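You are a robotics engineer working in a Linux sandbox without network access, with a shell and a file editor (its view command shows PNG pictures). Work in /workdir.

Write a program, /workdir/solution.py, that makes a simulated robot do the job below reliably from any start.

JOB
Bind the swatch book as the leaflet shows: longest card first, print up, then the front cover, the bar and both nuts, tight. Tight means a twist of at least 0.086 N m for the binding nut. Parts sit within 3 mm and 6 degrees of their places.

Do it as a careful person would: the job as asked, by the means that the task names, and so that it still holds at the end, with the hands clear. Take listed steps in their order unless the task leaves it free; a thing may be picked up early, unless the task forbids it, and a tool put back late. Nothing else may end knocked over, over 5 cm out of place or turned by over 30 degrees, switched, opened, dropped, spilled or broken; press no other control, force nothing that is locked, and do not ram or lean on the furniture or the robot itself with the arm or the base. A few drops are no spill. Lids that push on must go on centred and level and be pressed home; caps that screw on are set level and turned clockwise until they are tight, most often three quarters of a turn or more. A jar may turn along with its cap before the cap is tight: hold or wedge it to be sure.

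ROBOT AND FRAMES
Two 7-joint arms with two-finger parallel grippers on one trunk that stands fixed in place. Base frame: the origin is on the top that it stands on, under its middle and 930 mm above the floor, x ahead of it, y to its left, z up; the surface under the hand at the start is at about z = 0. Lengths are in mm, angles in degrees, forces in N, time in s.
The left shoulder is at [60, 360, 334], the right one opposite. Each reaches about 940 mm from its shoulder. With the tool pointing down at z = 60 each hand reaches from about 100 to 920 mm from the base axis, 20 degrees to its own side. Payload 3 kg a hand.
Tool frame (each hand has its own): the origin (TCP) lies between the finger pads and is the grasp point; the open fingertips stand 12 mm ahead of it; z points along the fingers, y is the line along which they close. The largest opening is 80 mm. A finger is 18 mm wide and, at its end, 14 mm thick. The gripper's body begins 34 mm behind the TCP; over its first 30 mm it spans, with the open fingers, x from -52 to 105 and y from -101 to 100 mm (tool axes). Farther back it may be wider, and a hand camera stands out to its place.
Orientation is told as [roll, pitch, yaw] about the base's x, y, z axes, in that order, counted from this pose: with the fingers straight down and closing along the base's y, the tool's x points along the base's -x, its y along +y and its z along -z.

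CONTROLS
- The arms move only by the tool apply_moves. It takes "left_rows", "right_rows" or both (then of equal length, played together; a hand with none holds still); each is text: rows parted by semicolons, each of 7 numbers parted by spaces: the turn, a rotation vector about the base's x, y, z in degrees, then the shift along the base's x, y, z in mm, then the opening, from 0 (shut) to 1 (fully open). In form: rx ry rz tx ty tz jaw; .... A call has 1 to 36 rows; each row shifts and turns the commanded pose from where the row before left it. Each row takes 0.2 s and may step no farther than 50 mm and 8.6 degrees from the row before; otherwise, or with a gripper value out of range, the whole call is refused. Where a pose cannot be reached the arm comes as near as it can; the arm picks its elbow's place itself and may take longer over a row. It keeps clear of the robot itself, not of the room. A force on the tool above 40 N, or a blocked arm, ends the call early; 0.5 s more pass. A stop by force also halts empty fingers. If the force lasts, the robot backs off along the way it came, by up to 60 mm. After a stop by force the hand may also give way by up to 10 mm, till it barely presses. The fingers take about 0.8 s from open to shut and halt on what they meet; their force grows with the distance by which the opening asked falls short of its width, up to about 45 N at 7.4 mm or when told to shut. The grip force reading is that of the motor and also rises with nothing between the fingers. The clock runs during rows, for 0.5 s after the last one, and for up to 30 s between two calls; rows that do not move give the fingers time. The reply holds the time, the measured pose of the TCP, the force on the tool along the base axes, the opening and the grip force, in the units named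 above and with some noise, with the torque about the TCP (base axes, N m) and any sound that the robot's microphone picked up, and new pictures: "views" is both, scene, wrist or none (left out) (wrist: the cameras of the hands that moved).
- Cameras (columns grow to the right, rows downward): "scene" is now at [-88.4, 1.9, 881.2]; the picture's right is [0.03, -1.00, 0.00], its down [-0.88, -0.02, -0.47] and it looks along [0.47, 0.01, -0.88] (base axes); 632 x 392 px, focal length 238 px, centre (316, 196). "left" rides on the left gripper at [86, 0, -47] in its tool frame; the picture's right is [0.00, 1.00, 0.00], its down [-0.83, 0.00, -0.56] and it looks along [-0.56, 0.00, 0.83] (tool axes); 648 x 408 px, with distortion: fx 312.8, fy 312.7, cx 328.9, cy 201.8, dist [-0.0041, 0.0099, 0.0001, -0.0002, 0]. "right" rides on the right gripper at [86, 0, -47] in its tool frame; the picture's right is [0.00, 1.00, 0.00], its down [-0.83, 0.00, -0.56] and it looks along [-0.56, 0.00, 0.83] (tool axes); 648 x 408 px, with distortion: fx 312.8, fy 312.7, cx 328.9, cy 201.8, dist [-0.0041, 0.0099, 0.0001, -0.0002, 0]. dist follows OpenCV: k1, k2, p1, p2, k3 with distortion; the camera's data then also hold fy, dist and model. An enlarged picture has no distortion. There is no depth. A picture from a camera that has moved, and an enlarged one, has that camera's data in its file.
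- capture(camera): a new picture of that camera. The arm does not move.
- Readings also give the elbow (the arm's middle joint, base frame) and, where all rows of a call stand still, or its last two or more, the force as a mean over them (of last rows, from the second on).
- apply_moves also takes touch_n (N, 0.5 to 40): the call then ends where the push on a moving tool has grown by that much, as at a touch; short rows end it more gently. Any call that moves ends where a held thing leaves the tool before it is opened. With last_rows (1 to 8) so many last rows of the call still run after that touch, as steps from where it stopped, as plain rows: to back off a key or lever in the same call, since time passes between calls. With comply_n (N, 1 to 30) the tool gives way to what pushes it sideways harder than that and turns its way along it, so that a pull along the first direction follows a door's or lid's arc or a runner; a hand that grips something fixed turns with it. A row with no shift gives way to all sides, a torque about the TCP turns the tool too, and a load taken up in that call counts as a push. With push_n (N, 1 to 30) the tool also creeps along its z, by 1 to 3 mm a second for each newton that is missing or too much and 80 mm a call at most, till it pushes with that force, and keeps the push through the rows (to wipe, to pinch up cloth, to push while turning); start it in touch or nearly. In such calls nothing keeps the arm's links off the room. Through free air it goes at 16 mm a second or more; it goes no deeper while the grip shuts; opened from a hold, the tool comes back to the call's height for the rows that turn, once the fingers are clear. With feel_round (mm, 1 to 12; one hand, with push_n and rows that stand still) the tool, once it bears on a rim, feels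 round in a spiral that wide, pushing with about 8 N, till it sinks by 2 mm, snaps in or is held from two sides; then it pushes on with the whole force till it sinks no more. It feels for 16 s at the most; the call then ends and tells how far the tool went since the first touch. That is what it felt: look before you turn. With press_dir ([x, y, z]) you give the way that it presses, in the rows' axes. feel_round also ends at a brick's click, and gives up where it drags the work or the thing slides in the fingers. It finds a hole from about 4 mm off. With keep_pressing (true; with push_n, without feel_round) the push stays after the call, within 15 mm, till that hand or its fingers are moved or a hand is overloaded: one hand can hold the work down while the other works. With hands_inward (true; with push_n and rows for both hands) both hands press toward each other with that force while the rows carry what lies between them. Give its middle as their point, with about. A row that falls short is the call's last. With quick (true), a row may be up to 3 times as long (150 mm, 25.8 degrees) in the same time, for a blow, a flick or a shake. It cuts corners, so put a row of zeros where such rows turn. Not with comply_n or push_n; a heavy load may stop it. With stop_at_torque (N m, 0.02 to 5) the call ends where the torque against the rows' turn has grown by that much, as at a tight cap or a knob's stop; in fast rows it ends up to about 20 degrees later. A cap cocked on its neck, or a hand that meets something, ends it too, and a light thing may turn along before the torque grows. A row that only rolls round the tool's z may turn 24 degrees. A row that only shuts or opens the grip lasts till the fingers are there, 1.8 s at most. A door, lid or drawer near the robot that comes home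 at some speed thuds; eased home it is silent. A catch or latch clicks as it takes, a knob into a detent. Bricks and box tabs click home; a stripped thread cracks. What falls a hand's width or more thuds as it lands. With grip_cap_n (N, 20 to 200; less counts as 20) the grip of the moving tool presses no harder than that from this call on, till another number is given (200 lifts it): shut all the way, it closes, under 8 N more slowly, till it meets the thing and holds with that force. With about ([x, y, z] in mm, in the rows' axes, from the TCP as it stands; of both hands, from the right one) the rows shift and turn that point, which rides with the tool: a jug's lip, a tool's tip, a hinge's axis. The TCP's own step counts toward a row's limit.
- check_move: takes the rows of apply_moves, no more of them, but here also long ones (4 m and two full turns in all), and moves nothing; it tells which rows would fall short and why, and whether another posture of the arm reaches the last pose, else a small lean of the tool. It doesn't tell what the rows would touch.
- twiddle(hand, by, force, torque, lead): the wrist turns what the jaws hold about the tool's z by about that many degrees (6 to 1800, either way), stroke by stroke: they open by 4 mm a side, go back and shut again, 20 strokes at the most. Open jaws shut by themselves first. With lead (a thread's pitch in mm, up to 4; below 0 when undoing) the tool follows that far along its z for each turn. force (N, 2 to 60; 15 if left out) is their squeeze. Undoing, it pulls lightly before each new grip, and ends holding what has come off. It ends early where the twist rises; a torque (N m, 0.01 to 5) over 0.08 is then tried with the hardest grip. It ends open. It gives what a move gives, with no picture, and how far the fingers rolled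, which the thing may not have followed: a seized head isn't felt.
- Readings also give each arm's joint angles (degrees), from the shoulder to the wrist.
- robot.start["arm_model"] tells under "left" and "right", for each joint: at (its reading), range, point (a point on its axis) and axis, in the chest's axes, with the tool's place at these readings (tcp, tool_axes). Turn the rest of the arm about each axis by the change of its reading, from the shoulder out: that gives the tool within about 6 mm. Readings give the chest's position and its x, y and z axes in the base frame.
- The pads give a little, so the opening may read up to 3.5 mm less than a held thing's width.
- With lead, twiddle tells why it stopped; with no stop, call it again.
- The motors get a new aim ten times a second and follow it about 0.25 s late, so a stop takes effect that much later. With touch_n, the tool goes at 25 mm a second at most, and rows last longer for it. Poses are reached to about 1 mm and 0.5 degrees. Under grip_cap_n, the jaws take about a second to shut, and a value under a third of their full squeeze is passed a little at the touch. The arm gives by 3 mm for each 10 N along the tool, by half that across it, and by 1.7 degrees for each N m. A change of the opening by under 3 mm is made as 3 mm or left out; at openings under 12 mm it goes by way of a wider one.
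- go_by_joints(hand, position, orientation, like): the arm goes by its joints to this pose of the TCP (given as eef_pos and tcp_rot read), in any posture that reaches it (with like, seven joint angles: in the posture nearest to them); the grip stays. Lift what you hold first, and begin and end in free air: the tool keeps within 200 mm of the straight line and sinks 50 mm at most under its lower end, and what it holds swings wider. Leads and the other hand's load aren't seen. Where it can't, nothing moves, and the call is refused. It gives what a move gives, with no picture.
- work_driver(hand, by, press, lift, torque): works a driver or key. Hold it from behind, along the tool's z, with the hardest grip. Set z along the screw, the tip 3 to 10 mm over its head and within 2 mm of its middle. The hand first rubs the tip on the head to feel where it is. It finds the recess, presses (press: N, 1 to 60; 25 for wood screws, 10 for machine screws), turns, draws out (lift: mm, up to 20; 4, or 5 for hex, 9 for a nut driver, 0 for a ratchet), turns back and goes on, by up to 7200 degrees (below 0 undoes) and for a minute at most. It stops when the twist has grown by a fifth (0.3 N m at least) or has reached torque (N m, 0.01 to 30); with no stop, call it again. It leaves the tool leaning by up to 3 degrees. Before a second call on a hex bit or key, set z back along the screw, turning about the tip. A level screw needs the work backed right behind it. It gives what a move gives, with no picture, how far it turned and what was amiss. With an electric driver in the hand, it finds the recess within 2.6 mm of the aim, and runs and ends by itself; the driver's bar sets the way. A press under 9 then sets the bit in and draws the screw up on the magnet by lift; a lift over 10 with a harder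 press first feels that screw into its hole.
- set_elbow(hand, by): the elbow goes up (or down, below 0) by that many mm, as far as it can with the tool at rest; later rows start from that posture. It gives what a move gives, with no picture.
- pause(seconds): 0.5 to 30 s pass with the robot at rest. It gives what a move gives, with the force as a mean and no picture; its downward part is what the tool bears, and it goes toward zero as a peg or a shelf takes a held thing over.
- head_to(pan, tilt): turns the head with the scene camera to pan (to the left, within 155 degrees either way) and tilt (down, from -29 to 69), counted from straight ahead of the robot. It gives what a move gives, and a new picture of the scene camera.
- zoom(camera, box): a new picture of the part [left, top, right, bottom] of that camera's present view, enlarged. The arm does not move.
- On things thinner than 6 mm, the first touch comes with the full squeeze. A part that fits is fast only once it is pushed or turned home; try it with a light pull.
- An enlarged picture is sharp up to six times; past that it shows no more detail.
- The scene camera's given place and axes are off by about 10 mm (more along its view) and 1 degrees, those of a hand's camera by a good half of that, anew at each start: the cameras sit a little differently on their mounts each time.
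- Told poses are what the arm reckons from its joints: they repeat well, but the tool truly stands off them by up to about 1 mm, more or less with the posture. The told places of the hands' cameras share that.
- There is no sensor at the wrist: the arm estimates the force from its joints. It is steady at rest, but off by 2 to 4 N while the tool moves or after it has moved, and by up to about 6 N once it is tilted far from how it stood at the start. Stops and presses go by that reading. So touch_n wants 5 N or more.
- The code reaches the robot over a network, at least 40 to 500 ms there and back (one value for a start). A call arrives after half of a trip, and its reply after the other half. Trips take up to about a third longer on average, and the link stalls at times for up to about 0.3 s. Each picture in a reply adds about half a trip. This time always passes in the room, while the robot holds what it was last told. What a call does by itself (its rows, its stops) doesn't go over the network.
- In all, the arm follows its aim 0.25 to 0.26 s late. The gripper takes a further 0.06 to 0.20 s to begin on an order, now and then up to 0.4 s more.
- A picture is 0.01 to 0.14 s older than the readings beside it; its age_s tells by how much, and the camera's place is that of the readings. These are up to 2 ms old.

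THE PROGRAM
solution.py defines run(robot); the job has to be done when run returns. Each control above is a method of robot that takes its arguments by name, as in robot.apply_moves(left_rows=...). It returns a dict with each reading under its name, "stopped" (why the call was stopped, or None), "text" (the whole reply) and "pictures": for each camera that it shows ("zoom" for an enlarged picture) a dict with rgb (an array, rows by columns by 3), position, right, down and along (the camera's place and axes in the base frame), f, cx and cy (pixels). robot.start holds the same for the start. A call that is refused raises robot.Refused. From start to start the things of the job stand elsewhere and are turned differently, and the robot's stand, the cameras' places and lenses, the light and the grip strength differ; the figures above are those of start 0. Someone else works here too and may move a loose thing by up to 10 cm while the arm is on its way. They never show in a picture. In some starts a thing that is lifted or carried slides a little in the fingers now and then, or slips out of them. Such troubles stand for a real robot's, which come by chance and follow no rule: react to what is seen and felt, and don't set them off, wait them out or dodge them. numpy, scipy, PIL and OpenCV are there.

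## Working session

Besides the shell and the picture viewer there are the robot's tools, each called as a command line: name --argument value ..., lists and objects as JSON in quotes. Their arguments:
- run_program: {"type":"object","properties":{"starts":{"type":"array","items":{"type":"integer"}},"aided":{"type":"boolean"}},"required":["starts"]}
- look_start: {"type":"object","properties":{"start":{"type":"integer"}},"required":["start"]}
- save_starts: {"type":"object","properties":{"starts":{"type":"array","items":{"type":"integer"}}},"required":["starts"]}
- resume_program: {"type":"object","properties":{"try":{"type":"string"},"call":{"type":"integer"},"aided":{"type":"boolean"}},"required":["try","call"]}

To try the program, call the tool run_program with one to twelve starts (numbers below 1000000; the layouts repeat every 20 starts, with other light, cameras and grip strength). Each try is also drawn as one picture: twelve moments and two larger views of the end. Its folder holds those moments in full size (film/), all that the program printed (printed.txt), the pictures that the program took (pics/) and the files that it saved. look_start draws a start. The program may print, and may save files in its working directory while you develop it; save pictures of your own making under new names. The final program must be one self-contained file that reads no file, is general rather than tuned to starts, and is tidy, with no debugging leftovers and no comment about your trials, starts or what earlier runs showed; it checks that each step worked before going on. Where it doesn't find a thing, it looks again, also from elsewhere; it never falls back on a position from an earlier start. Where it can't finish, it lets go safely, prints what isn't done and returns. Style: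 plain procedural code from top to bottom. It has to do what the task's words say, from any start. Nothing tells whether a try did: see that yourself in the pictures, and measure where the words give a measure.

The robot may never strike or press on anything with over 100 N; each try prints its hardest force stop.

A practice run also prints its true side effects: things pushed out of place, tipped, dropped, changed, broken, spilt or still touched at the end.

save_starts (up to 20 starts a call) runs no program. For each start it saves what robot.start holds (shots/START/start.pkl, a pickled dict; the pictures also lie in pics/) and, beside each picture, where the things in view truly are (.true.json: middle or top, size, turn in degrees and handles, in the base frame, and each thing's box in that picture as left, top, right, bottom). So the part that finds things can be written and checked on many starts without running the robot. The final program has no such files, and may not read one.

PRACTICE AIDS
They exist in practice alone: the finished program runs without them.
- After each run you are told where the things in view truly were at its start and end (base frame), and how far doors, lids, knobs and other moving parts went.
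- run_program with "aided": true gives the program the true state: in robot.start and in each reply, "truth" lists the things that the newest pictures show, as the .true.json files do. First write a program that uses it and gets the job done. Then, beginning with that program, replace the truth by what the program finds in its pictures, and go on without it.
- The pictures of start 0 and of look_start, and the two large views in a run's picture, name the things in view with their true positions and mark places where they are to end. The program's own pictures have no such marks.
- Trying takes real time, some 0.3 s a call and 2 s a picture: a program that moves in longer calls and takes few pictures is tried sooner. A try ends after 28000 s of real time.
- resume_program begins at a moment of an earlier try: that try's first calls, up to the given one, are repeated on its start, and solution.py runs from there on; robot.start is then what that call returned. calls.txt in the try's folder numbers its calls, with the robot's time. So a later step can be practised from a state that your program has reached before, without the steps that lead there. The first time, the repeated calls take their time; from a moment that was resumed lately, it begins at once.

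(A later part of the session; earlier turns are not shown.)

run_program --starts '[216,217,218,219,220,221,222,223,224,225,226,227]' --aided true

```text
start 216: the program ran to its end; ended at 416 s after 216 calls; force stops 1, the hardest at 40 N; side effects: none; picture: runs/050_start216/film.png
truly, at the start (base frame, mm): back cover middle [325.0, -45.0, 34.0], turned -90.0 degrees; red sample card middle [435.0, -157.0, 21.0], turned -90.0 degrees; blue sample card middle [310.0, 145.0, 21.0], turned -90.0 degrees; green sample card middle [305.0, -235.0, 21.0], turned -90.0 degrees; white sample card middle [450.0, 67.0, 21.0], turned -90.0 degrees; purple sample card middle [295.0, 67.0, 21.0], turned -90.0 degrees; orange sample card middle [460.0, -235.0, 21.0], turned -90.0 degrees; yellow sample card middle [465.0, 145.0, 21.0], turned -90.0 degrees; front cover middle [280.0, -157.0, 21.0], turned -90.0 degrees; binding bar middle [450.0, -45.0, 15.0], turned 0.0 degrees; binding nut middle [524.0, -20.0, 17.0], turned -90.0 degrees; binding nut middle [505.0, -73.0, 17.0], turned -90.0 degrees; sponge middle [510.0, -360.0, 16.0]; outsize tag pack middle [390.0, -350.0, 18.0], turned 174.0 degrees; rubber stamp middle [280.0, -340.0, 39.0], turned -90.0 degrees; swatch book leaflet middle [672.0, -55.0, 133.0], turned -90.0 degrees
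truly, at the end (base frame, mm): back cover middle [325.0, -45.0, 34.0], turned -90.0 degrees; red sample card middle [330.0, -44.0, 17.0], turned -91.0 degrees; blue sample card middle [335.0, -44.0, 20.0], turned -91.0 degrees; green sample card middle [340.0, -44.0, 23.0], turned -91.0 degrees; white sample card middle [345.0, -45.0, 26.0], turned -90.0 degrees; purple sample card middle [295.0, 69.0, 21.0], turned -89.0 degrees; orange sample card middle [460.0, -235.0, 21.0], turned -90.0 degrees; yellow sample card middle [465.0, 145.0, 21.0], turned -90.0 degrees; front cover middle [280.0, -157.0, 21.0], turned -90.0 degrees; binding bar middle [457.0, -44.0, 15.0], turned 13.0 degrees; binding nut middle [524.0, -20.0, 17.0], turned -90.0 degrees; binding nut middle [505.0, -73.0, 17.0], turned -90.0 degrees; beige work board middle [375.0, -45.0, 10.0], turned -90.0 degrees; printed sheet middle [555.0, 489.0, 118.0], its own corners [[750.0, 295.0, 118.0], [659.0, 743.0, 118.0], [360.0, 682.0, 118.0], [451.0, 235.0, 118.0]], 100% lying open; printed sheet middle [555.0, 486.0, 118.0], its own corners [[748.0, 291.0, 118.0], [661.0, 739.0, 118.0], [361.0, 681.0, 118.0], [449.0, 232.0, 118.0]], 100% lying open; printed sheet middle [555.0, 482.0, 117.0], its own corners [[750.0, 288.0, 117.0], [659.0, 736.0, 117.0], [360.0, 676.0, 117.0], [451.0, 228.0, 117.0]], 100% lying open
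Not done: purple card, orange card, yellow card, front cover, bar, outer nut, inner nut
calls 216 time 416.4

start 217: the program ran to its end; ended at 343 s after 168 calls; force stops 0; side effects: none; picture: runs/050_start217/film.png
truly, at the start (base frame, mm): back cover middle [325.0, -45.0, 34.0], turned -90.0 degrees; red sample card middle [435.0, -157.0, 21.0], turned -90.0 degrees; blue sample card middle [310.0, 145.0, 21.0], turned -90.0 degrees; green sample card middle [305.0, -235.0, 21.0], turned -90.0 degrees; white sample card middle [450.0, 67.0, 21.0], turned -90.0 degrees; purple sample card middle [295.0, 67.0, 21.0], turned -90.0 degrees; orange sample card middle [460.0, -235.0, 21.0], turned -90.0 degrees; yellow sample card middle [465.0, 145.0, 21.0], turned -90.0 degrees; front cover middle [280.0, -157.0, 21.0], turned -90.0 degrees; binding bar middle [450.0, -45.0, 15.0], turned 0.0 degrees; swatch book leaflet middle [668.0, -62.0, 133.0], turned -94.0 degrees; sponge middle [510.0, -360.0, 16.0]; job card middle [670.0, -370.0, 0.0], its own corners [[708.0, -434.0, 0.0], [708.0, -306.0, 0.0], [632.0, -306.0, 0.0], [632.0, -434.0, 0.0]], 100% lying open; printed sheet middle [555.0, 459.0, 113.0], its own corners [[751.0, 266.0, 113.0], [658.0, 714.0, 113.0], [359.0, 652.0, 113.0], [452.0, 204.0, 113.0]], 100% lying open; printed sheet middle [555.0, 462.0, 114.0], its own corners [[749.0, 268.0, 114.0], [660.0, 716.0, 114.0], [361.0, 657.0, 114.0], [450.0, 209.0, 114.0]], 100% lying open; printed sheet bundle middle [556.0, 459.0, 102.0], turned 101.0 degrees
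truly, at the end (base frame, mm): back cover middle [325.0, -45.0, 34.0], turned -90.0 degrees; red sample card middle [329.0, -45.0, 17.0], turned -90.0 degrees; blue sample card middle [335.0, -45.0, 20.0], turned -90.0 degrees; green sample card middle [339.0, -45.0, 23.0], turned -90.0 degrees; white sample card middle [345.0, -45.0, 26.0], turned -91.0 degrees; purple sample card middle [295.0, 67.0, 21.0], turned -90.0 degrees; orange sample card middle [460.0, -235.0, 21.0], turned -90.0 degrees; yellow sample card middle [465.0, 145.0, 21.0], turned -90.0 degrees; front cover middle [280.0, -157.0, 21.0], turned -90.0 degrees; binding bar middle [450.0, -45.0, 15.0], turned 0.0 degrees; binding nut middle [497.0, -35.0, 17.0], turned -24.0 degrees; binding nut middle [505.0, -73.0, 17.0], turned -90.0 degrees; beige work board middle [375.0, -45.0, 10.0], turned -90.0 degrees; printed sheet middle [555.0, 489.0, 118.0], its own corners [[750.0, 295.0, 118.0], [659.0, 743.0, 118.0], [360.0, 682.0, 118.0], [451.0, 234.0, 118.0]], 100% lying open; printed sheet middle [555.0, 485.0, 118.0], its own corners [[748.0, 290.0, 118.0], [661.0, 739.0, 118.0], [362.0, 681.0, 118.0], [449.0, 232.0, 118.0]], 100% lying open; printed sheet middle [555.0, 482.0, 117.0], its own corners [[750.0, 288.0, 117.0], [659.0, 736.0, 117.0], [360.0, 676.0, 117.0], [451.0, 228.0, 117.0]], 100% lying open
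Not done: purple card, orange card, yellow card, front cover, bar, outer nut, inner nut
calls 168 time 343.3

start 218: the program ran to its end; ended at 416 s after 208 calls; force stops 2, the hardest at 40 N; side effects: none; picture: runs/050_start218/film.png
truly, at the start (base frame, mm): back cover middle [325.0, 105.0, 34.0], turned -90.0 degrees; red sample card middle [435.0, -7.0, 21.0], turned -90.0 degrees; blue sample card middle [310.0, 295.0, 21.0], turned -90.0 degrees; green sample card middle [305.0, -85.0, 21.0], turned -90.0 degrees; white sample card middle [450.0, 217.0, 21.0], turned -90.0 degrees; purple sample card middle [295.0, 217.0, 21.0], turned -90.0 degrees; orange sample card middle [460.0, -85.0, 21.0], turned -90.0 degrees; yellow sample card middle [465.0, 295.0, 21.0], turned -90.0 degrees; front cover middle [280.0, -7.0, 21.0], turned -90.0 degrees; binding bar middle [450.0, 105.0, 15.0], turned 0.0 degrees; binding nut middle [505.0, 133.0, 17.0], turned -90.0 degrees; binding nut middle [492.0, 94.0, 17.0], turned -84.0 degrees; swatch book leaflet middle [688.0, 96.0, 133.0], turned -90.0 degrees; sponge middle [510.0, -210.0, 16.0]; job card middle [670.0, -220.0, 0.0], its own corners [[708.0, -284.0, 0.0], [708.0, -156.0, 0.0], [632.0, -156.0, 0.0], [632.0, -284.0, 0.0]], 100% lying open; printed sheet middle [555.0, 609.0, 113.0], its own corners [[751.0, 416.0, 113.0], [658.0, 864.0, 113.0], [359.0, 802.0, 113.0], [452.0, 354.0, 113.0]], 100% lying open
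truly, at the end (base frame, mm): back cover middle [325.0, 105.0, 34.0], turned -90.0 degrees; red sample card middle [330.0, 104.0, 16.0], turned -90.0 degrees; blue sample card middle [335.0, 105.0, 19.0], turned -90.0 degrees; green sample card middle [340.0, 104.0, 22.0], turned -90.0 degrees; white sample card middle [345.0, 104.0, 25.0], turned -90.0 degrees; purple sample card middle [350.0, 104.0, 28.0], turned -90.0 degrees; orange sample card middle [355.0, 104.0, 31.0], turned -90.0 degrees; yellow sample card middle [360.0, 105.0, 34.0], turned -90.0 degrees; front cover middle [280.0, -7.0, 21.0], turned -90.0 degrees; binding bar middle [450.0, 105.0, 15.0], turned 0.0 degrees; binding nut middle [505.0, 133.0, 17.0], turned -90.0 degrees; binding nut middle [492.0, 94.0, 17.0], turned -84.0 degrees; beige work board middle [375.0, 105.0, 10.0], turned -90.0 degrees; printed sheet middle [555.0, 609.0, 113.0], its own corners [[751.0, 416.0, 113.0], [658.0, 864.0, 113.0], [359.0, 802.0, 113.0], [452.0, 354.0, 113.0]], 100% lying open; printed sheet middle [555.0, 612.0, 114.0], its own corners [[749.0, 418.0, 114.0], [660.0, 866.0, 114.0], [361.0, 807.0, 114.0], [450.0, 359.0, 114.0]], 100% lying open; printed sheet middle [555.0, 616.0, 115.0], its own corners [[750.0, 422.0, 115.0], [659.0, 870.0, 114.0], [360.0, 810.0, 114.0], [451.0, 362.0, 114.0]], 100% lying open
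Not done: front cover, bar, outer nut, inner nut
calls 208 time 415.8

start 219: the program ran to its end; ended at 362 s after 166 calls; force stops 0; side effects: none; picture: runs/050_start219/film.png
truly, at the start (base frame, mm): back cover middle [325.0, 5.0, 34.0], turned -90.0 degrees; red sample card middle [435.0, -107.0, 21.0], turned -90.0 degrees; blue sample card middle [310.0, 195.0, 21.0], turned -90.0 degrees; green sample card middle [305.0, -185.0, 21.0], turned -90.0 degrees; white sample card middle [450.0, 117.0, 21.0], turned -90.0 degrees; purple sample card middle [295.0, 117.0, 21.0], turned -90.0 degrees; orange sample card middle [460.0, -185.0, 21.0], turned -90.0 degrees; yellow sample card middle [465.0, 195.0, 21.0], turned -90.0 degrees; front cover middle [280.0, -107.0, 21.0], turned -90.0 degrees; binding bar middle [450.0, 5.0, 15.0], turned 0.0 degrees; binding nut middle [510.0, 47.0, 17.0], turned -131.0 degrees; swatch book leaflet middle [676.0, 8.0, 133.0], turned -88.0 degrees; sponge middle [510.0, -310.0, 16.0]; printed sheet middle [555.0, 509.0, 113.0], its own corners [[751.0, 316.0, 113.0], [658.0, 764.0, 113.0], [359.0, 702.0, 113.0], [452.0, 254.0, 113.0]], 100% lying open; job card middle [670.0, -320.0, 0.0], its own corners [[708.0, -384.0, 0.0], [708.0, -256.0, 0.0], [632.0, -256.0, 0.0], [632.0, -384.0, 0.0]], 100% lying open; printed sheet middle [555.0, 512.0, 114.0], its own corners [[749.0, 318.0, 114.0], [660.0, 766.0, 114.0], [361.0, 707.0, 114.0], [450.0, 259.0, 114.0]], 100% lying open
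truly, at the end (base frame, mm): back cover middle [323.0, 5.0, 34.0], turned -90.0 degrees; red sample card middle [328.0, 6.0, 17.0], turned -91.0 degrees; blue sample card middle [333.0, 6.0, 20.0], turned -91.0 degrees; green sample card middle [338.0, 6.0, 23.0], turned -91.0 degrees; white sample card middle [343.0, 6.0, 26.0], turned -91.0 degrees; purple sample card middle [288.0, 121.0, 21.0], turned -85.0 degrees; orange sample card middle [459.0, -185.0, 21.0], turned -90.0 degrees; yellow sample card middle [464.0, 195.0, 21.0], turned -90.0 degrees; front cover middle [279.0, -107.0, 21.0], turned -90.0 degrees; binding bar middle [449.0, 5.0, 15.0], turned 0.0 degrees; binding nut middle [509.0, 47.0, 17.0], turned -132.0 degrees; binding nut middle [504.0, -23.0, 17.0], turned -90.0 degrees; beige work board middle [373.0, 5.0, 10.0], turned -90.0 degrees; printed sheet middle [555.0, 539.0, 118.0], its own corners [[750.0, 345.0, 118.0], [659.0, 793.0, 118.0], [360.0, 732.0, 118.0], [451.0, 284.0, 118.0]], 100% lying open; printed sheet middle [555.0, 535.0, 118.0], its own corners [[748.0, 340.0, 118.0], [661.0, 789.0, 118.0], [362.0, 731.0, 118.0], [449.0, 282.0, 118.0]], 100% lying open; printed sheet middle [555.0, 532.0, 117.0], its own corners [[750.0, 338.0, 117.0], [659.0, 786.0, 117.0], [360.0, 726.0, 117.0], [451.0, 278.0, 117.0]], 100% lying open
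Not done: purple card, orange card, yellow card, front cover, bar, outer nut, inner nut
calls 166 time 361.6

start 220: the program ran to its end; ended at 392 s after 187 calls; force stops 0; side effects: none; picture: runs/050_start220/film.png
truly, at the start (base frame, mm): back cover middle [325.0, 5.0, 34.0], turned -90.0 degrees; red sample card middle [435.0, -107.0, 21.0], turned -90.0 degrees; blue sample card middle [310.0, 195.0, 21.0], turned -90.0 degrees; green sample card middle [305.0, -185.0, 21.0], turned -90.0 degrees; white sample card middle [450.0, 117.0, 21.0], turned -90.0 degrees; purple sample card middle [295.0, 117.0, 21.0], turned -90.0 degrees; orange sample card middle [460.0, -185.0, 21.0], turned -90.0 degrees; yellow sample card middle [465.0, 195.0, 21.0], turned -90.0 degrees; front cover middle [280.0, -107.0, 21.0], turned -90.0 degrees; binding bar middle [450.0, 5.0, 15.0], turned 0.0 degrees; binding nut middle [505.0, 33.0, 17.0], turned -90.0 degrees; binding nut middle [488.0, -5.0, 17.0], turned 88.0 degrees; sponge middle [510.0, -310.0, 16.0]; swatch book leaflet middle [672.0, -14.0, 133.0], turned -94.0 degrees; job card middle [670.0, -320.0, 0.0], its own corners [[708.0, -383.0, 0.0], [708.0, -256.0, 0.0], [632.0, -256.0, 0.0], [632.0, -383.0, 0.0]], 100% lying open; outsize tag pack middle [390.0, -300.0, 18.0], turned 174.0 degrees
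truly, at the end (base frame, mm): back cover middle [324.0, 5.0, 34.0], turned -90.0 degrees; red sample card middle [329.0, 6.0, 17.0], turned -90.0 degrees; blue sample card middle [334.0, 6.0, 20.0], turned -90.0 degrees; green sample card middle [338.0, 6.0, 23.0], turned -90.0 degrees; white sample card middle [344.0, 6.0, 26.0], turned -90.0 degrees; purple sample card middle [295.0, 125.0, 21.0], turned -91.0 degrees; orange sample card middle [459.0, -185.0, 21.0], turned -90.0 degrees; yellow sample card middle [464.0, 195.0, 21.0], turned -90.0 degrees; front cover middle [338.0, -81.0, 17.0], turned -104.0 degrees; binding bar middle [449.0, 6.0, 15.0], turned 0.0 degrees; binding nut middle [504.0, 33.0, 17.0], turned -90.0 degrees; binding nut middle [487.0, -5.0, 17.0], turned 88.0 degrees; beige work board middle [374.0, 5.0, 10.0], turned -90.0 degrees; printed sheet middle [555.0, 539.0, 118.0], its own corners [[750.0, 345.0, 118.0], [659.0, 793.0, 118.0], [360.0, 732.0, 118.0], [451.0, 285.0, 118.0]], 100% lying open; printed sheet middle [555.0, 536.0, 118.0], its own corners [[748.0, 341.0, 118.0], [661.0, 789.0, 118.0], [361.0, 731.0, 118.0], [449.0, 282.0, 118.0]], 100% lying open; printed sheet middle [555.0, 532.0, 117.0], its own corners [[750.0, 338.0, 117.0], [659.0, 786.0, 117.0], [360.0, 726.0, 117.0], [451.0, 278.0, 117.0]], 100% lying open
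Not done: purple card, orange card, yellow card, front cover, bar, outer nut, inner nut
calls 187 time 391.9

start 221: the program ran to its end; ended at 372 s after 219 calls; force stops 2, the hardest at 40 N; side effects: none; picture: runs/050_start221/film.png
truly, at the start (base frame, mm): back cover middle [325.0, -45.0, 34.0], turned -90.0 degrees; red sample card middle [435.0, -157.0, 21.0], turned -90.0 degrees; blue sample card middle [310.0, 145.0, 21.0], turned -90.0 degrees; green sample card middle [305.0, -235.0, 21.0], turned -90.0 degrees; white sample card middle [450.0, 67.0, 21.0], turned -90.0 degrees; purple sample card middle [295.0, 67.0, 21.0], turned -90.0 degrees; orange sample card middle [460.0, -235.0, 21.0], turned -90.0 degrees; yellow sample card middle [465.0, 145.0, 21.0], turned -90.0 degrees; front cover middle [280.0, -157.0, 21.0], turned -90.0 degrees; binding bar middle [450.0, -45.0, 15.0], turned 0.0 degrees; binding nut middle [505.0, -17.0, 17.0], turned -90.0 degrees; binding nut middle [505.0, -73.0, 17.0], turned -90.0 degrees; swatch book leaflet middle [679.0, -33.0, 133.0], turned -90.0 degrees; sponge middle [510.0, -360.0, 16.0]; outsize tag pack middle [390.0, -350.0, 18.0], turned 174.0 degrees; job card middle [670.0, -370.0, 0.0], its own corners [[708.0, -433.0, 0.0], [708.0, -306.0, 0.0], [632.0, -306.0, 0.0], [632.0, -433.0, 0.0]], 100% lying open
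truly, at the end (base frame, mm): back cover middle [325.0, -44.0, 34.0], turned -90.0 degrees; red sample card middle [330.0, -44.0, 16.0], turned -90.0 degrees; blue sample card middle [335.0, -44.0, 19.0], turned -90.0 degrees; green sample card middle [339.0, -45.0, 22.0], turned -90.0 degrees; white sample card middle [345.0, -44.0, 25.0], turned -91.0 degrees; purple sample card middle [350.0, -44.0, 28.0], turned -90.0 degrees; orange sample card middle [355.0, -44.0, 31.0], turned -90.0 degrees; yellow sample card middle [465.0, 145.0, 21.0], turned -90.0 degrees; front cover middle [280.0, -157.0, 21.0], turned -90.0 degrees; binding bar middle [450.0, -45.0, 15.0], turned 0.0 degrees; binding nut middle [505.0, -17.0, 17.0], turned -90.0 degrees; binding nut middle [505.0, -73.0, 17.0], turned -90.0 degrees; beige work board middle [375.0, -45.0, 10.0], turned -90.0 degrees; printed sheet middle [555.0, 489.0, 118.0], its own corners [[750.0, 295.0, 118.0], [659.0, 743.0, 118.0], [360.0, 682.0, 118.0], [451.0, 235.0, 118.0]], 100% lying open; printed sheet middle [555.0, 486.0, 118.0], its own corners [[748.0, 291.0, 118.0], [661.0, 739.0, 118.0], [361.0, 681.0, 118.0], [449.0, 232.0, 118.0]], 100% lying open; printed sheet middle [555.0, 482.0, 117.0], its own corners [[750.0, 288.0, 117.0], [659.0, 736.0, 117.0], [360.0, 676.0, 117.0], [451.0, 228.0, 117.0]], 100% lying open
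Not done: yellow card, front cover, bar, outer nut, inner nut
calls 219 time 371.9

start 222: the program ran to its end; ended at 425 s after 209 calls; force stops 0; side effects: none; picture: runs/050_start222/film.png
truly, at the start (base frame, mm): back cover middle [325.0, 5.0, 34.0], turned -90.0 degrees; red sample card middle [435.0, -107.0, 21.0], turned -90.0 degrees; blue sample card middle [310.0, 195.0, 21.0], turned -90.0 degrees; green sample card middle [305.0, -185.0, 21.0], turned -90.0 degrees; white sample card middle [450.0, 117.0, 21.0], turned -90.0 degrees; purple sample card middle [295.0, 117.0, 21.0], turned -90.0 degrees; orange sample card middle [460.0, -185.0, 21.0], turned -90.0 degrees; yellow sample card middle [465.0, 195.0, 21.0], turned -90.0 degrees; front cover middle [280.0, -107.0, 21.0], turned -90.0 degrees; binding bar middle [450.0, 5.0, 15.0], turned 0.0 degrees; binding nut middle [525.0, 33.0, 17.0], turned -70.0 degrees; binding nut middle [505.0, -23.0, 17.0], turned -90.0 degrees; printed sheet middle [555.0, 509.0, 113.0], its own corners [[750.0, 316.0, 113.0], [658.0, 764.0, 113.0], [359.0, 702.0, 113.0], [452.0, 255.0, 113.0]], 100% lying open; printed sheet middle [555.0, 513.0, 114.0], its own corners [[749.0, 318.0, 114.0], [660.0, 766.0, 114.0], [361.0, 707.0, 114.0], [450.0, 259.0, 114.0]], 100% lying open; printed sheet middle [555.0, 516.0, 115.0], its own corners [[750.0, 322.0, 115.0], [659.0, 770.0, 114.0], [360.0, 710.0, 114.0], [451.0, 262.0, 114.0]], 100% lying open; printed sheet middle [555.0, 519.0, 115.0], its own corners [[748.0, 324.0, 115.0], [661.0, 773.0, 115.0], [361.0, 714.0, 115.0], [449.0, 266.0, 115.0]], 100% lying open
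truly, at the end (base frame, mm): back cover middle [323.0, 5.0, 34.0], turned -90.0 degrees; red sample card middle [328.0, 5.0, 16.0], turned -90.0 degrees; blue sample card middle [334.0, 5.0, 19.0], turned -90.0 degrees; green sample card middle [339.0, 5.0, 22.0], turned -90.0 degrees; white sample card middle [344.0, 4.0, 25.0], turned -90.0 degrees; purple sample card middle [349.0, 5.0, 28.0], turned -90.0 degrees; orange sample card middle [354.0, 5.0, 31.0], turned -91.0 degrees; yellow sample card middle [463.0, 195.0, 21.0], turned -90.0 degrees; front cover middle [276.0, -99.0, 21.0], turned -94.0 degrees; binding bar middle [448.0, 5.0, 15.0], turned 0.0 degrees; binding nut middle [523.0, 33.0, 17.0], turned -70.0 degrees; binding nut middle [503.0, -23.0, 17.0], turned -90.0 degrees; beige work board middle [373.0, 5.0, 10.0], turned -90.0 degrees; printed sheet middle [555.0, 539.0, 118.0], its own corners [[750.0, 345.0, 118.0], [659.0, 793.0, 118.0], [360.0, 732.0, 118.0], [451.0, 285.0, 118.0]], 100% lying open; printed sheet middle [555.0, 536.0, 118.0], its own corners [[748.0, 341.0, 118.0], [661.0, 789.0, 118.0], [361.0, 731.0, 118.0], [449.0, 282.0, 118.0]], 100% lying open; printed sheet middle [555.0, 532.0, 117.0], its own corners [[750.0, 338.0, 117.0], [659.0, 786.0, 117.0], [360.0, 726.0, 117.0], [451.0, 278.0, 117.0]], 100% lying open
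Not done: yellow card, front cover, bar, outer nut, inner nut
calls 209 time 425.1

start 223: the program ran to its end; ended at 409 s after 228 calls; force stops 1, the hardest at 40 N; side effects: none; picture: runs/050_start223/film.png
truly, at the start (base frame, mm): back cover middle [325.0, 5.0, 34.0], turned -90.0 degrees; red sample card middle [435.0, -107.0, 21.0], turned -90.0 degrees; blue sample card middle [310.0, 195.0, 21.0], turned -90.0 degrees; green sample card middle [305.0, -185.0, 21.0], turned -90.0 degrees; white sample card middle [450.0, 117.0, 21.0], turned -90.0 degrees; purple sample card middle [295.0, 117.0, 21.0], turned -90.0 degrees; orange sample card middle [460.0, -185.0, 21.0], turned -90.0 degrees; yellow sample card middle [465.0, 195.0, 21.0], turned -90.0 degrees; front cover middle [280.0, -107.0, 21.0], turned -90.0 degrees; binding bar middle [450.0, 5.0, 15.0], turned 0.0 degrees; binding nut middle [505.0, 33.0, 17.0], turned -90.0 degrees; binding nut middle [505.0, -23.0, 17.0], turned -90.0 degrees; job card middle [670.0, -320.0, 0.0], its own corners [[708.0, -383.0, 0.0], [708.0, -256.0, 0.0], [632.0, -256.0, 0.0], [632.0, -383.0, 0.0]], 100% lying open; sponge middle [510.0, -310.0, 16.0]; swatch book leaflet middle [663.0, -27.0, 133.0], turned -91.0 degrees; printed sheet middle [555.0, 509.0, 113.0], its own corners [[750.0, 316.0, 113.0], [658.0, 764.0, 113.0], [359.0, 702.0, 113.0], [452.0, 255.0, 113.0]], 100% lying open
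truly, at the end (base frame, mm): back cover middle [325.0, 5.0, 34.0], turned -90.0 degrees; red sample card middle [330.0, 5.0, 16.0], turned -90.0 degrees; blue sample card middle [335.0, 6.0, 19.0], turned -90.0 degrees; green sample card middle [340.0, 5.0, 22.0], turned -90.0 degrees; white sample card middle [345.0, 5.0, 25.0], turned -90.0 degrees; purple sample card middle [350.0, 5.0, 28.0], turned -90.0 degrees; orange sample card middle [355.0, 5.0, 31.0], turned -90.0 degrees; yellow sample card middle [465.0, 195.0, 21.0], turned -90.0 degrees; front cover middle [280.0, -107.0, 21.0], turned -90.0 degrees; binding bar middle [444.0, 62.0, 15.0], turned 4.0 degrees; binding nut middle [505.0, 33.0, 17.0], turned -90.0 degrees; binding nut middle [505.0, -23.0, 17.0], turned -90.0 degrees; beige work board middle [375.0, 5.0, 10.0], turned -90.0 degrees; printed sheet middle [555.0, 539.0, 118.0], its own corners [[750.0, 345.0, 118.0], [659.0, 793.0, 118.0], [360.0, 732.0, 118.0], [451.0, 285.0, 118.0]], 100% lying open; printed sheet middle [555.0, 536.0, 118.0], its own corners [[748.0, 341.0, 118.0], [661.0, 789.0, 118.0], [361.0, 731.0, 118.0], [449.0, 282.0, 118.0]], 100% lying open; printed sheet middle [555.0, 532.0, 117.0], its own corners [[750.0, 338.0, 117.0], [659.0, 786.0, 117.0], [360.0, 726.0, 117.0], [451.0, 278.0, 117.0]], 100% lying open
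Not done: yellow card, front cover, bar, outer nut, inner nut
calls 228 time 409.1

start 224: the program ran to its end; ended at 626 s after 265 calls; force stops 7, the hardest at 40 N; side effects: none; picture: runs/050_start224/film.png
truly, at the start (base frame, mm): back cover middle [325.0, 55.0, 34.0], turned -90.0 degrees; red sample card middle [435.0, -57.0, 21.0], turned -90.0 degrees; blue sample card middle [310.0, 245.0, 21.0], turned -90.0 degrees; green sample card middle [305.0, -135.0, 21.0], turned -90.0 degrees; white sample card middle [450.0, 167.0, 21.0], turned -90.0 degrees; purple sample card middle [295.0, 167.0, 21.0], turned -90.0 degrees; orange sample card middle [460.0, -135.0, 21.0], turned -90.0 degrees; yellow sample card middle [465.0, 245.0, 21.0], turned -90.0 degrees; front cover middle [280.0, -57.0, 21.0], turned -90.0 degrees; binding bar middle [450.0, 55.0, 15.0], turned 0.0 degrees; binding nut middle [523.0, 75.0, 17.0], turned 78.0 degrees; binding nut middle [505.0, 27.0, 17.0], turned -90.0 degrees; printed sheet middle [555.0, 559.0, 113.0], its own corners [[751.0, 366.0, 113.0], [658.0, 814.0, 113.0], [359.0, 752.0, 113.0], [452.0, 304.0, 113.0]], 100% lying open; printed sheet middle [555.0, 562.0, 114.0], its own corners [[749.0, 368.0, 114.0], [660.0, 816.0, 114.0], [361.0, 757.0, 114.0], [450.0, 309.0, 114.0]], 100% lying open; printed sheet middle [555.0, 566.0, 115.0], its own corners [[750.0, 372.0, 115.0], [659.0, 820.0, 114.0], [360.0, 760.0, 114.0], [451.0, 312.0, 114.0]], 100% lying open; printed sheet bundle middle [556.0, 559.0, 102.0], turned 101.0 degrees
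truly, at the end (base frame, mm): back cover middle [326.0, 54.0, 34.0], turned -90.0 degrees; red sample card middle [331.0, 53.0, 17.0], turned -89.0 degrees; blue sample card middle [339.0, 84.0, 19.0], turned -90.0 degrees; green sample card middle [341.0, 53.0, 22.0], turned -90.0 degrees; white sample card middle [450.0, 166.0, 21.0], turned -90.0 degrees; purple sample card middle [295.0, 166.0, 21.0], turned -90.0 degrees; orange sample card middle [460.0, -136.0, 21.0], turned -90.0 degrees; yellow sample card middle [465.0, 244.0, 21.0], turned -90.0 degrees; front cover middle [281.0, -59.0, 21.0], turned -88.0 degrees; binding bar middle [450.0, 54.0, 15.0], turned 0.0 degrees; binding nut middle [523.0, 74.0, 17.0], turned 78.0 degrees; binding nut middle [505.0, 26.0, 17.0], turned -90.0 degrees; beige work board middle [376.0, 54.0, 10.0], turned -90.0 degrees; printed sheet middle [555.0, 589.0, 118.0], its own corners [[750.0, 395.0, 118.0], [659.0, 843.0, 118.0], [360.0, 782.0, 118.0], [451.0, 334.0, 118.0]], 100% lying open; printed sheet middle [555.0, 585.0, 118.0], its own corners [[748.0, 390.0, 118.0], [661.0, 839.0, 118.0], [362.0, 781.0, 118.0], [449.0, 332.0, 118.0]], 100% lying open; printed sheet middle [555.0, 582.0, 117.0], its own corners [[750.0, 388.0, 117.0], [659.0, 836.0, 117.0], [360.0, 776.0, 117.0], [451.0, 328.0, 117.0]], 100% lying open
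Not done: blue card, green card, white card, purple card, orange card, yellow card, front cover, bar, outer nut, inner nut
calls 265 time 625.3

start 225: the program ran to its end; ended at 461 s after 252 calls; force stops 1, the hardest at 40 N; side effects: none; picture: runs/050_start225/film.png
truly, at the start (base frame, mm): back cover middle [325.0, -45.0, 34.0], turned -90.0 degrees; red sample card middle [435.0, -157.0, 21.0], turned -90.0 degrees; blue sample card middle [310.0, 145.0, 21.0], turned -90.0 degrees; green sample card middle [305.0, -235.0, 21.0], turned -90.0 degrees; white sample card middle [450.0, 67.0, 21.0], turned -90.0 degrees; purple sample card middle [295.0, 67.0, 21.0], turned -90.0 degrees; orange sample card middle [460.0, -235.0, 21.0], turned -90.0 degrees; yellow sample card middle [465.0, 145.0, 21.0], turned -90.0 degrees; front cover middle [280.0, -157.0, 21.0], turned -90.0 degrees; binding bar middle [450.0, -45.0, 15.0], turned 0.0 degrees; binding nut middle [505.0, -1.0, 17.0], turned 113.0 degrees; binding nut middle [505.0, -73.0, 17.0], turned -90.0 degrees; printed sheet middle [555.0, 459.0, 113.0], its own corners [[751.0, 266.0, 113.0], [658.0, 714.0, 113.0], [359.0, 652.0, 113.0], [452.0, 204.0, 113.0]], 100% lying open; printed sheet middle [555.0, 462.0, 114.0], its own corners [[749.0, 268.0, 114.0], [660.0, 716.0, 114.0], [361.0, 657.0, 114.0], [450.0, 209.0, 114.0]], 100% lying open; printed sheet middle [555.0, 466.0, 115.0], its own corners [[750.0, 272.0, 115.0], [659.0, 720.0, 114.0], [360.0, 660.0, 114.0], [451.0, 212.0, 114.0]], 100% lying open; sponge middle [510.0, -360.0, 16.0]
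truly, at the end (base frame, mm): back cover middle [325.0, -45.0, 34.0], turned -90.0 degrees; red sample card middle [331.0, -44.0, 16.0], turned -90.0 degrees; blue sample card middle [335.0, -44.0, 19.0], turned -91.0 degrees; green sample card middle [340.0, -45.0, 22.0], turned -90.0 degrees; white sample card middle [345.0, -45.0, 25.0], turned -90.0 degrees; purple sample card middle [351.0, -44.0, 28.0], turned -90.0 degrees; orange sample card middle [355.0, -44.0, 31.0], turned -90.0 degrees; yellow sample card middle [360.0, -45.0, 34.0], turned -91.0 degrees; front cover middle [280.0, -157.0, 21.0], turned -90.0 degrees; binding bar middle [450.0, -45.0, 15.0], turned 0.0 degrees; binding nut middle [505.0, -1.0, 17.0], turned 113.0 degrees; binding nut middle [505.0, -73.0, 17.0], turned -90.0 degrees; beige work board middle [375.0, -45.0, 10.0], turned -90.0 degrees; printed sheet middle [555.0, 489.0, 118.0], its own corners [[750.0, 295.0, 118.0], [659.0, 743.0, 118.0], [360.0, 682.0, 118.0], [451.0, 234.0, 118.0]], 100% lying open; printed sheet middle [555.0, 485.0, 118.0], its own corners [[748.0, 290.0, 118.0], [661.0, 739.0, 118.0], [362.0, 681.0, 118.0], [449.0, 232.0, 118.0]], 100% lying open; printed sheet middle [555.0, 482.0, 117.0], its own corners [[750.0, 288.0, 117.0], [659.0, 736.0, 117.0], [360.0, 676.0, 117.0], [451.0, 228.0, 117.0]], 100% lying open
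Not done: front cover, bar, outer nut, inner nut
calls 252 time 461.3

start 226: the program ran to its end; ended at 344 s after 188 calls; force stops 0; side effects: none; picture: runs/050_start226/film.png
truly, at the start (base frame, mm): back cover middle [325.0, 5.0, 34.0], turned -90.0 degrees; red sample card middle [435.0, -107.0, 21.0], turned -90.0 degrees; blue sample card middle [310.0, 195.0, 21.0], turned -90.0 degrees; green sample card middle [305.0, -185.0, 21.0], turned -90.0 degrees; white sample card middle [450.0, 117.0, 21.0], turned -90.0 degrees; purple sample card middle [295.0, 117.0, 21.0], turned -90.0 degrees; orange sample card middle [460.0, -185.0, 21.0], turned -90.0 degrees; yellow sample card middle [465.0, 195.0, 21.0], turned -90.0 degrees; front cover middle [280.0, -107.0, 21.0], turned -90.0 degrees; binding bar middle [450.0, 5.0, 15.0], turned 0.0 degrees; binding nut middle [505.0, 33.0, 17.0], turned -90.0 degrees; binding nut middle [486.0, -33.0, 17.0], turned -174.0 degrees; sponge middle [510.0, -310.0, 16.0]; swatch book leaflet middle [664.0, 9.0, 133.0], turned -93.0 degrees; outsize tag pack middle [390.0, -300.0, 18.0], turned 174.0 degrees; job card middle [670.0, -320.0, 0.0], its own corners [[708.0, -383.0, 0.0], [708.0, -256.0, 0.0], [632.0, -256.0, 0.0], [632.0, -383.0, 0.0]], 100% lying open
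truly, at the end (base frame, mm): back cover middle [325.0, 5.0, 34.0], turned -90.0 degrees; red sample card middle [330.0, 5.0, 16.0], turned -90.0 degrees; blue sample card middle [335.0, 5.0, 19.0], turned -90.0 degrees; green sample card middle [340.0, 5.0, 22.0], turned -91.0 degrees; white sample card middle [345.0, 5.0, 25.0], turned -91.0 degrees; purple sample card middle [350.0, 5.0, 28.0], turned -90.0 degrees; orange sample card middle [355.0, 5.0, 31.0], turned -90.0 degrees; yellow sample card middle [465.0, 195.0, 21.0], turned -90.0 degrees; front cover middle [280.0, -106.0, 21.0], turned -89.0 degrees; binding bar middle [450.0, 5.0, 15.0], turned 0.0 degrees; binding nut middle [505.0, 33.0, 17.0], turned -90.0 degrees; binding nut middle [488.0, -30.0, 17.0], turned -165.0 degrees; beige work board middle [375.0, 5.0, 10.0], turned -90.0 degrees; printed sheet middle [555.0, 539.0, 118.0], its own corners [[750.0, 345.0, 118.0], [659.0, 793.0, 118.0], [360.0, 732.0, 118.0], [451.0, 285.0, 118.0]], 100% lying open; printed sheet middle [555.0, 536.0, 118.0], its own corners [[748.0, 341.0, 118.0], [661.0, 789.0, 118.0], [361.0, 731.0, 118.0], [449.0, 282.0, 118.0]], 100% lying open; printed sheet middle [555.0, 532.0, 117.0], its own corners [[750.0, 338.0, 117.0], [659.0, 786.0, 117.0], [360.0, 726.0, 117.0], [451.0, 278.0, 117.0]], 100% lying open
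Not done: yellow card, front cover, bar, outer nut, inner nut
calls 188 time 344.1

start 227: the program ran to its end; ended at 461 s after 219 calls; force stops 1, the hardest at 40 N; side effects: none; picture: runs/050_start227/film.png
truly, at the start (base frame, mm): back cover middle [325.0, 5.0, 34.0], turned -90.0 degrees; red sample card middle [435.0, -107.0, 21.0], turned -90.0 degrees; blue sample card middle [310.0, 195.0, 21.0], turned -90.0 degrees; green sample card middle [305.0, -185.0, 21.0], turned -90.0 degrees; white sample card middle [450.0, 117.0, 21.0], turned -90.0 degrees; purple sample card middle [295.0, 117.0, 21.0], turned -90.0 degrees; orange sample card middle [460.0, -185.0, 21.0], turned -90.0 degrees; yellow sample card middle [465.0, 195.0, 21.0], turned -90.0 degrees; front cover middle [280.0, -107.0, 21.0], turned -90.0 degrees; binding bar middle [458.0, 24.0, 15.0], turned 159.0 degrees; binding nut middle [505.0, 33.0, 17.0], turned -90.0 degrees; binding nut middle [514.0, -14.0, 17.0], turned 77.0 degrees; swatch book leaflet middle [686.0, -22.0, 133.0], turned -91.0 degrees; sponge middle [510.0, -310.0, 16.0]; job card middle [670.0, -320.0, 0.0], its own corners [[708.0, -384.0, 0.0], [708.0, -256.0, 0.0], [632.0, -256.0, 0.0], [632.0, -384.0, 0.0]], 100% lying open; printed sheet middle [555.0, 509.0, 113.0], its own corners [[751.0, 316.0, 113.0], [658.0, 764.0, 113.0], [359.0, 702.0, 113.0], [452.0, 254.0, 113.0]], 100% lying open
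truly, at the end (base frame, mm): back cover middle [325.0, 5.0, 34.0], turned -90.0 degrees; red sample card middle [330.0, 5.0, 16.0], turned -90.0 degrees; blue sample card middle [335.0, 5.0, 19.0], turned -90.0 degrees; green sample card middle [340.0, 5.0, 22.0], turned -90.0 degrees; white sample card middle [345.0, 5.0, 25.0], turned -90.0 degrees; purple sample card middle [350.0, 5.0, 28.0], turned -90.0 degrees; orange sample card middle [355.0, 5.0, 31.0], turned -90.0 degrees; yellow sample card middle [360.0, 5.0, 34.0], turned -90.0 degrees; front cover middle [280.0, -107.0, 21.0], turned -90.0 degrees; binding bar middle [458.0, 24.0, 15.0], turned 159.0 degrees; binding nut middle [505.0, 33.0, 17.0], turned -90.0 degrees; binding nut middle [514.0, -14.0, 17.0], turned 77.0 degrees; beige work board middle [375.0, 5.0, 10.0], turned -90.0 degrees; printed sheet middle [555.0, 539.0, 118.0], its own corners [[750.0, 345.0, 118.0], [659.0, 793.0, 118.0], [360.0, 732.0, 118.0], [451.0, 284.0, 118.0]], 100% lying open; printed sheet middle [555.0, 535.0, 118.0], its own corners [[748.0, 340.0, 118.0], [661.0, 789.0, 118.0], [362.0, 731.0, 118.0], [449.0, 282.0, 118.0]], 100% lying open; printed sheet middle [555.0, 532.0, 117.0], its own corners [[750.0, 338.0, 117.0], [659.0, 786.0, 117.0], [360.0, 726.0, 117.0], [451.0, 278.0, 117.0]], 100% lying open
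Not done: front cover, bar, outer nut, inner nut
calls 219 time 461.2
```

```bash
cd /workdir && cp src/final_044.py solution.py; for d in runs/050_*; do echo == $d; grep -E "DROP|place =|tow TOWED|limit" $d/trace.txt | sed -E 's/book \[.*//; s/apply_m//' | cut -c1-150; done
```

```text
== runs/050_start216
    place =========== red card True 
    place =========== blue card True 
DROP green card moving at 40
DROPPED T[340.0, -79.0, 19.0] -90.0 17 
    tow TOWED green card [373.6 -92.2  16.5] [ 6.1 -0.3  0.6] (1.0s)
#108 202.1  21 {'push_n': 8.0} [276.3, -94.0, 26.9] [-0.4, 0.0, -179.5] F [1.7, 0.4, 2.1] w 0.0 stopped in row 12 (right hand): the force on the tool 
    tow TOWED green card [356.4 -92.3  21.1] [ 5.4  1.1 -0.3] (1.2s)
    tow TOWED green card [ 385.3 -105.8   14.4] [-0.   0.   1.4] (1.3s)
    place =========== green card True 
DROP white card still at 20
DROPPED T[348.0, -10.0, 21.0] -90.0 22 
    tow TOWED white card [282.6  -3.4  21.7] [-20.   -0.1   1.2] (1.2s)
    tow TOWED white card [265.    9.4  14.4] [-0. -0. -2.] (1.0s)
    place =========== white card True 
== runs/050_start217
    place =========== red card True 
    place =========== blue card True 
    place =========== green card True 
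DROP white card still at 14
DROPPED T[348.0, -2.0, 20.0] -90.0 18 
    tow TOWED white card [278.5   6.8  14.3] [-0.  -0.  -0.4] (1.2s)
    tow TOWED white card [249.7  15.9  13.9] [-0.   0.   1.5] (1.3s)
    place =========== white card True 
== runs/050_start218
    place =========== red card True 
    place =========== blue card True 
    place =========== green card True 
    place =========== white card True 
    place =========== purple card True 
DROP orange card still at 124
DROPPED T[415.0, -22.0, 18.0] -90.0 6 
    place =========== orange card True 
DROP yellow card still at 88
DROPPED T[421.0, 193.0, 18.0] -90.0 14 
#170 342.6  14 {'push_n': 8.0} [483.9, 167.8, 26.6] [0.0, 0.1, 0.2] F [-2.5, -0.3, 0.1] w 0.0 stopped in row 6 (right hand): the force on the tool pas
#171 344.6  12 {'push_n': 8.0} [489.8, 171.2, 26.8] [0.0, 0.4, 0.4] F [-1.9, -1.0, -0.8] w 0.0 stopped in row 6 (right hand): the force on the tool pa
    tow TOWED yellow card [438.6 172.7  13.5] [ 0. -0.  7.] (1.0s)
    place =========== yellow card True 
== runs/050_start219
    place =========== red card True 
    place =========== blue card True 
DROP green card still at 102
DROPPED T[326.0, -98.0, 24.0] -89.0 0 
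    place =========== green card True 
DROP white card still at 66
DROPPED T[383.0, 70.0, 18.0] -91.0 13 
    tow TOWED white card [350.8  70.3  13.5] [-0.   0.   6.7] (1.0s)
    tow TOWED white card [264.1  69.7  11.6] [ 8.8 -2.6  4.6] (1.2s)
    place =========== white card True 
== runs/050_start220
    place =========== red card True 
    place =========== blue card True 
DROP green card moving at 114
DROPPED T[330.0, -72.0, 19.0] -93.0 15 
    tow TOWED green card [451.3 -56.8  14.3] [ 0.   0.1 -8.2] (1.1s)
    place =========== green card True 
DROP white card still at 50
DROPPED T[359.0, 53.0, 19.0] -91.0 16 
    tow TOWED white card [350.8  67.7  13.9] [0.  0.  8.3] (1.2s)
    tow TOWED white card [264.2  71.3  13.5] [ 0.  -0.   4.9] (1.1s)
    place =========== white card True 
== runs/050_start221
    place =========== red card True 
    place =========== blue card True 
    place =========== green card True 
DROP white card moving at 94
DROPPED T[406.0, 32.0, 19.0] -82.0 15 
#93 159.0  10 {'push_n': 8.0} [486.6, 26.0, 26.7] [-0.1, 0.2, 0.1] F [0.3, -0.7, 0.9] w 0.0 stopped in row 6 (right hand): the force on the tool passe
#94 160.6  9 {'push_n': 8.0} [492.9, 27.7, 26.8] [-0.1, 0.5, 0.3] F [-0.3, -0.6, 0.5] w 0.0 stopped in row 6 (right hand): the force on the tool passe
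    tow TOWED white card [423.   26.   13.2] [-0.  -0.   8.2] (0.9s)
    place =========== white card True 
DROP purple card moving at 84
DROPPED T[350.0, 5.0, 15.0] -90.0 5 
    tow TOWED purple card [267.6  17.6  14.1] [ 0.  -0.  -0.4] (1.2s)
    place =========== purple card True 
DROP orange card still at 189
DROPPED T[460.0, -233.0, 21.0] -90.0 0 
    place =========== orange card True 
== runs/050_start222
    place =========== red card True 
    place =========== blue card True 
    place =========== green card True 
    place =========== white card True 
    place =========== purple card True 
DROP orange card still at 66
DROPPED T[373.0, -60.0, 18.0] -89.0 13 
    tow TOWED orange card [471.5 -56.8  13.3] [-0. -0. -1.] (0.9s)
    tow TOWED orange card [499.7 -64.2  13.5] [-0. -0. -1.] (0.9s)
    place =========== orange card True 
== runs/050_start223
    place =========== red card True 
    place =========== blue card True 
    place =========== green card True 
    place =========== white card True 
    place =========== purple card True 
DROP orange card still at 44
DROPPED T[359.0, -40.0, 22.0] -90.0 24 
    tow TOWED orange card [389.1 -43.3  14.6] [ 0.  -0.   0.5] (1.2s)
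    tow TOWED orange card [269.4 -57.5  13.6] [-0.  -0.   0.6] (1.2s)
    tow TOWED orange card [390.5 -65.5  13.4] [ 0.  -0.  -0.2] (1.0s)
    tow TOWED orange card [270.6 -56.7  13.6] [-0.  -0.1  0.1] (1.1s)
    tow TOWED orange card [388.7 -65.7  13.3] [-0.  -0.   0.4] (1.1s)
#188 346.9  3 {'push_n': 8.0} [425.9, -64.6, 26.3] [0.1, -0.1, 90.0] F [-0.5, 0.5, 1.3] w 0.0 stopped in row 3 (right hand): the force on the tool pas
    tow TOWED orange card [413.7 -64.3  13.4] [-0.  -0.   0.6] (0.9s)
    place =========== orange card True 
== runs/050_start224
    place =========== red card True 
DROP blue card moving at 20
DROPPED T[338.0, 71.0, 35.0] -89.0 56 
    place =========== blue card False 
DROP green card moving at 40
DROPPED T[341.0, 26.0, 18.0] -90.0 14 
    tow TOWED green card [277.4  -2.4  15.1] [0.  0.  0.1] (1.4s)
#135 309.9  18 {'push_n': 8.0} [360.2, -3.0, 26.5] [0.1, 0.1, 0.0] F [0.0, 0.6, 1.6] w 0.9 stopped in row 9 (right hand): the force on the tool passed
#136 312.1  12 {'push_n': 8.0} [371.9, -2.0, 26.4] [0.1, 0.4, -0.1] F [-1.1, 0.3, 4.4] w 0.0 stopped in row 6 (right hand): the force on the tool pass
    tow TOWED green card [293.5  -9.9  13.8] [0.  0.  8.2] (1.4s)
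#148 341.1  18 {'push_n': 8.0} [353.3, -10.6, 26.4] [0.3, -0.2, 89.7] F [0.7, -0.4, 0.2] w 0.0 stopped in row 5 (right hand): the force on the tool pa
#149 343.1  16 {'push_n': 8.0} [361.4, -10.1, 26.5] [0.3, -0.2, 89.7] F [0.4, 0.1, -1.9] w 0.0 stopped in row 5 (right hand): the force on the tool pa
    tow TOWED green card [293.3 -11.6  14.1] [0.  0.  6.2] (1.2s)
#161 373.8  18 {'push_n': 8.0} [351.4, -10.3, 26.5] [0.2, 0.1, 90.0] F [1.7, 0.0, 1.1] w 0.3 stopped in row 5 (right hand): the force on the tool pass
#162 375.9  17 {'push_n': 8.0} [364.7, -10.3, 26.5] [0.4, 0.0, 90.1] F [0.9, 1.5, 1.1] w 0.0 stopped in row 6 (right hand): the force on the tool pass
    tow TOWED green card [293.3 -12.1  13.9] [ 0. -0.  6.] (1.3s)
#174 407.3  17 {'push_n': 8.0} [364.6, -10.3, 26.5] [0.0, 0.0, 89.8] F [-0.8, 0.8, 1.3] w 0.0 stopped in row 7 (right hand): the force on the tool pas
    tow TOWED green card [364.9  -9.1  14. ] [-0.   0.   3.3] (1.1s)
    tow TOWED green card [279.4  -6.4  13.9] [-0.   0.1  0.1] (1.1s)
    place =========== green card False 
== runs/050_start225
    place =========== red card True 
    place =========== blue card True 
    place =========== green card True 
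    place =========== white card True 
    place =========== purple card True 
DROP orange card moving at 70
DROPPED T[359.0, -92.0, 21.0] -90.0 20 
#125 216.8  7 {'push_n': 8.0} [424.1, -115.6, 26.5] [0.1, -0.1, 90.1] F [-1.4, -1.6, 2.0] w 0.0 stopped in row 5 (right hand): the force on the tool p
    tow TOWED orange card [ 395.7 -107.    13.4] [-0.  -0.   0.1] (1.2s)
    tow TOWED orange card [ 423.2 -114.1   13.6] [-0.  -0.  -0.5] (1.1s)
    tow TOWED orange card [ 395.3 -114.7   13.6] [ 0.  -0.   0.2] (0.9s)
    place =========== orange card True 
DROP yellow card still at 71
DROPPED T[397.0, 25.0, 13.0] -89.0 0 
    tow TOWED yellow card [443.7  23.5  13.5] [ 0.  -0.   0.2] (0.9s)
    place =========== yellow card True 
== runs/050_start226
    place =========== red card True 
    place =========== blue card True 
    place =========== green card True 
    place =========== white card True 
DROP purple card moving at 88
DROPPED T[325.0, 81.0, 17.0] -90.0 10 
    place =========== purple card True 
DROP orange card moving at 100
DROPPED T[380.0, -69.0, 17.0] -89.0 10 
    tow TOWED orange card [454.5 -65.4  13.4] [ 0.  -0.   0.2] (1.0s)
    tow TOWED orange card [480.4 -64.   13.5] [-0.  -0.   0.3] (1.0s)
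    place =========== orange card True 
== runs/050_start227
    place =========== red card True 
    place =========== blue card True 
    place =========== green card True 
    place =========== white card True 
    place =========== purple card True 
DROP orange card still at 110
DROPPED T[405.0, -104.0, 19.0] -90.0 7 
    place =========== orange card True 
DROP yellow card moving at 40
DROPPED T[360.0, 47.0, 24.0] -90.0 30 
    tow TOWED yellow card [373.1  57.   14.4] [-0.  -0.  -0.9] (1.1s)
#181 384.6  7 {'push_n': 8.0} [424.2, 65.9, 26.0] [0.2, 0.1, 89.8] F [1.7, -2.3, -1.0] w 0.0 stopped in row 7 (right hand): the force on the tool pass
    tow TOWED yellow card [398.5  69.1  13.5] [-0.  -0.  -0.8] (0.9s)
    place =========== yellow card True 
```

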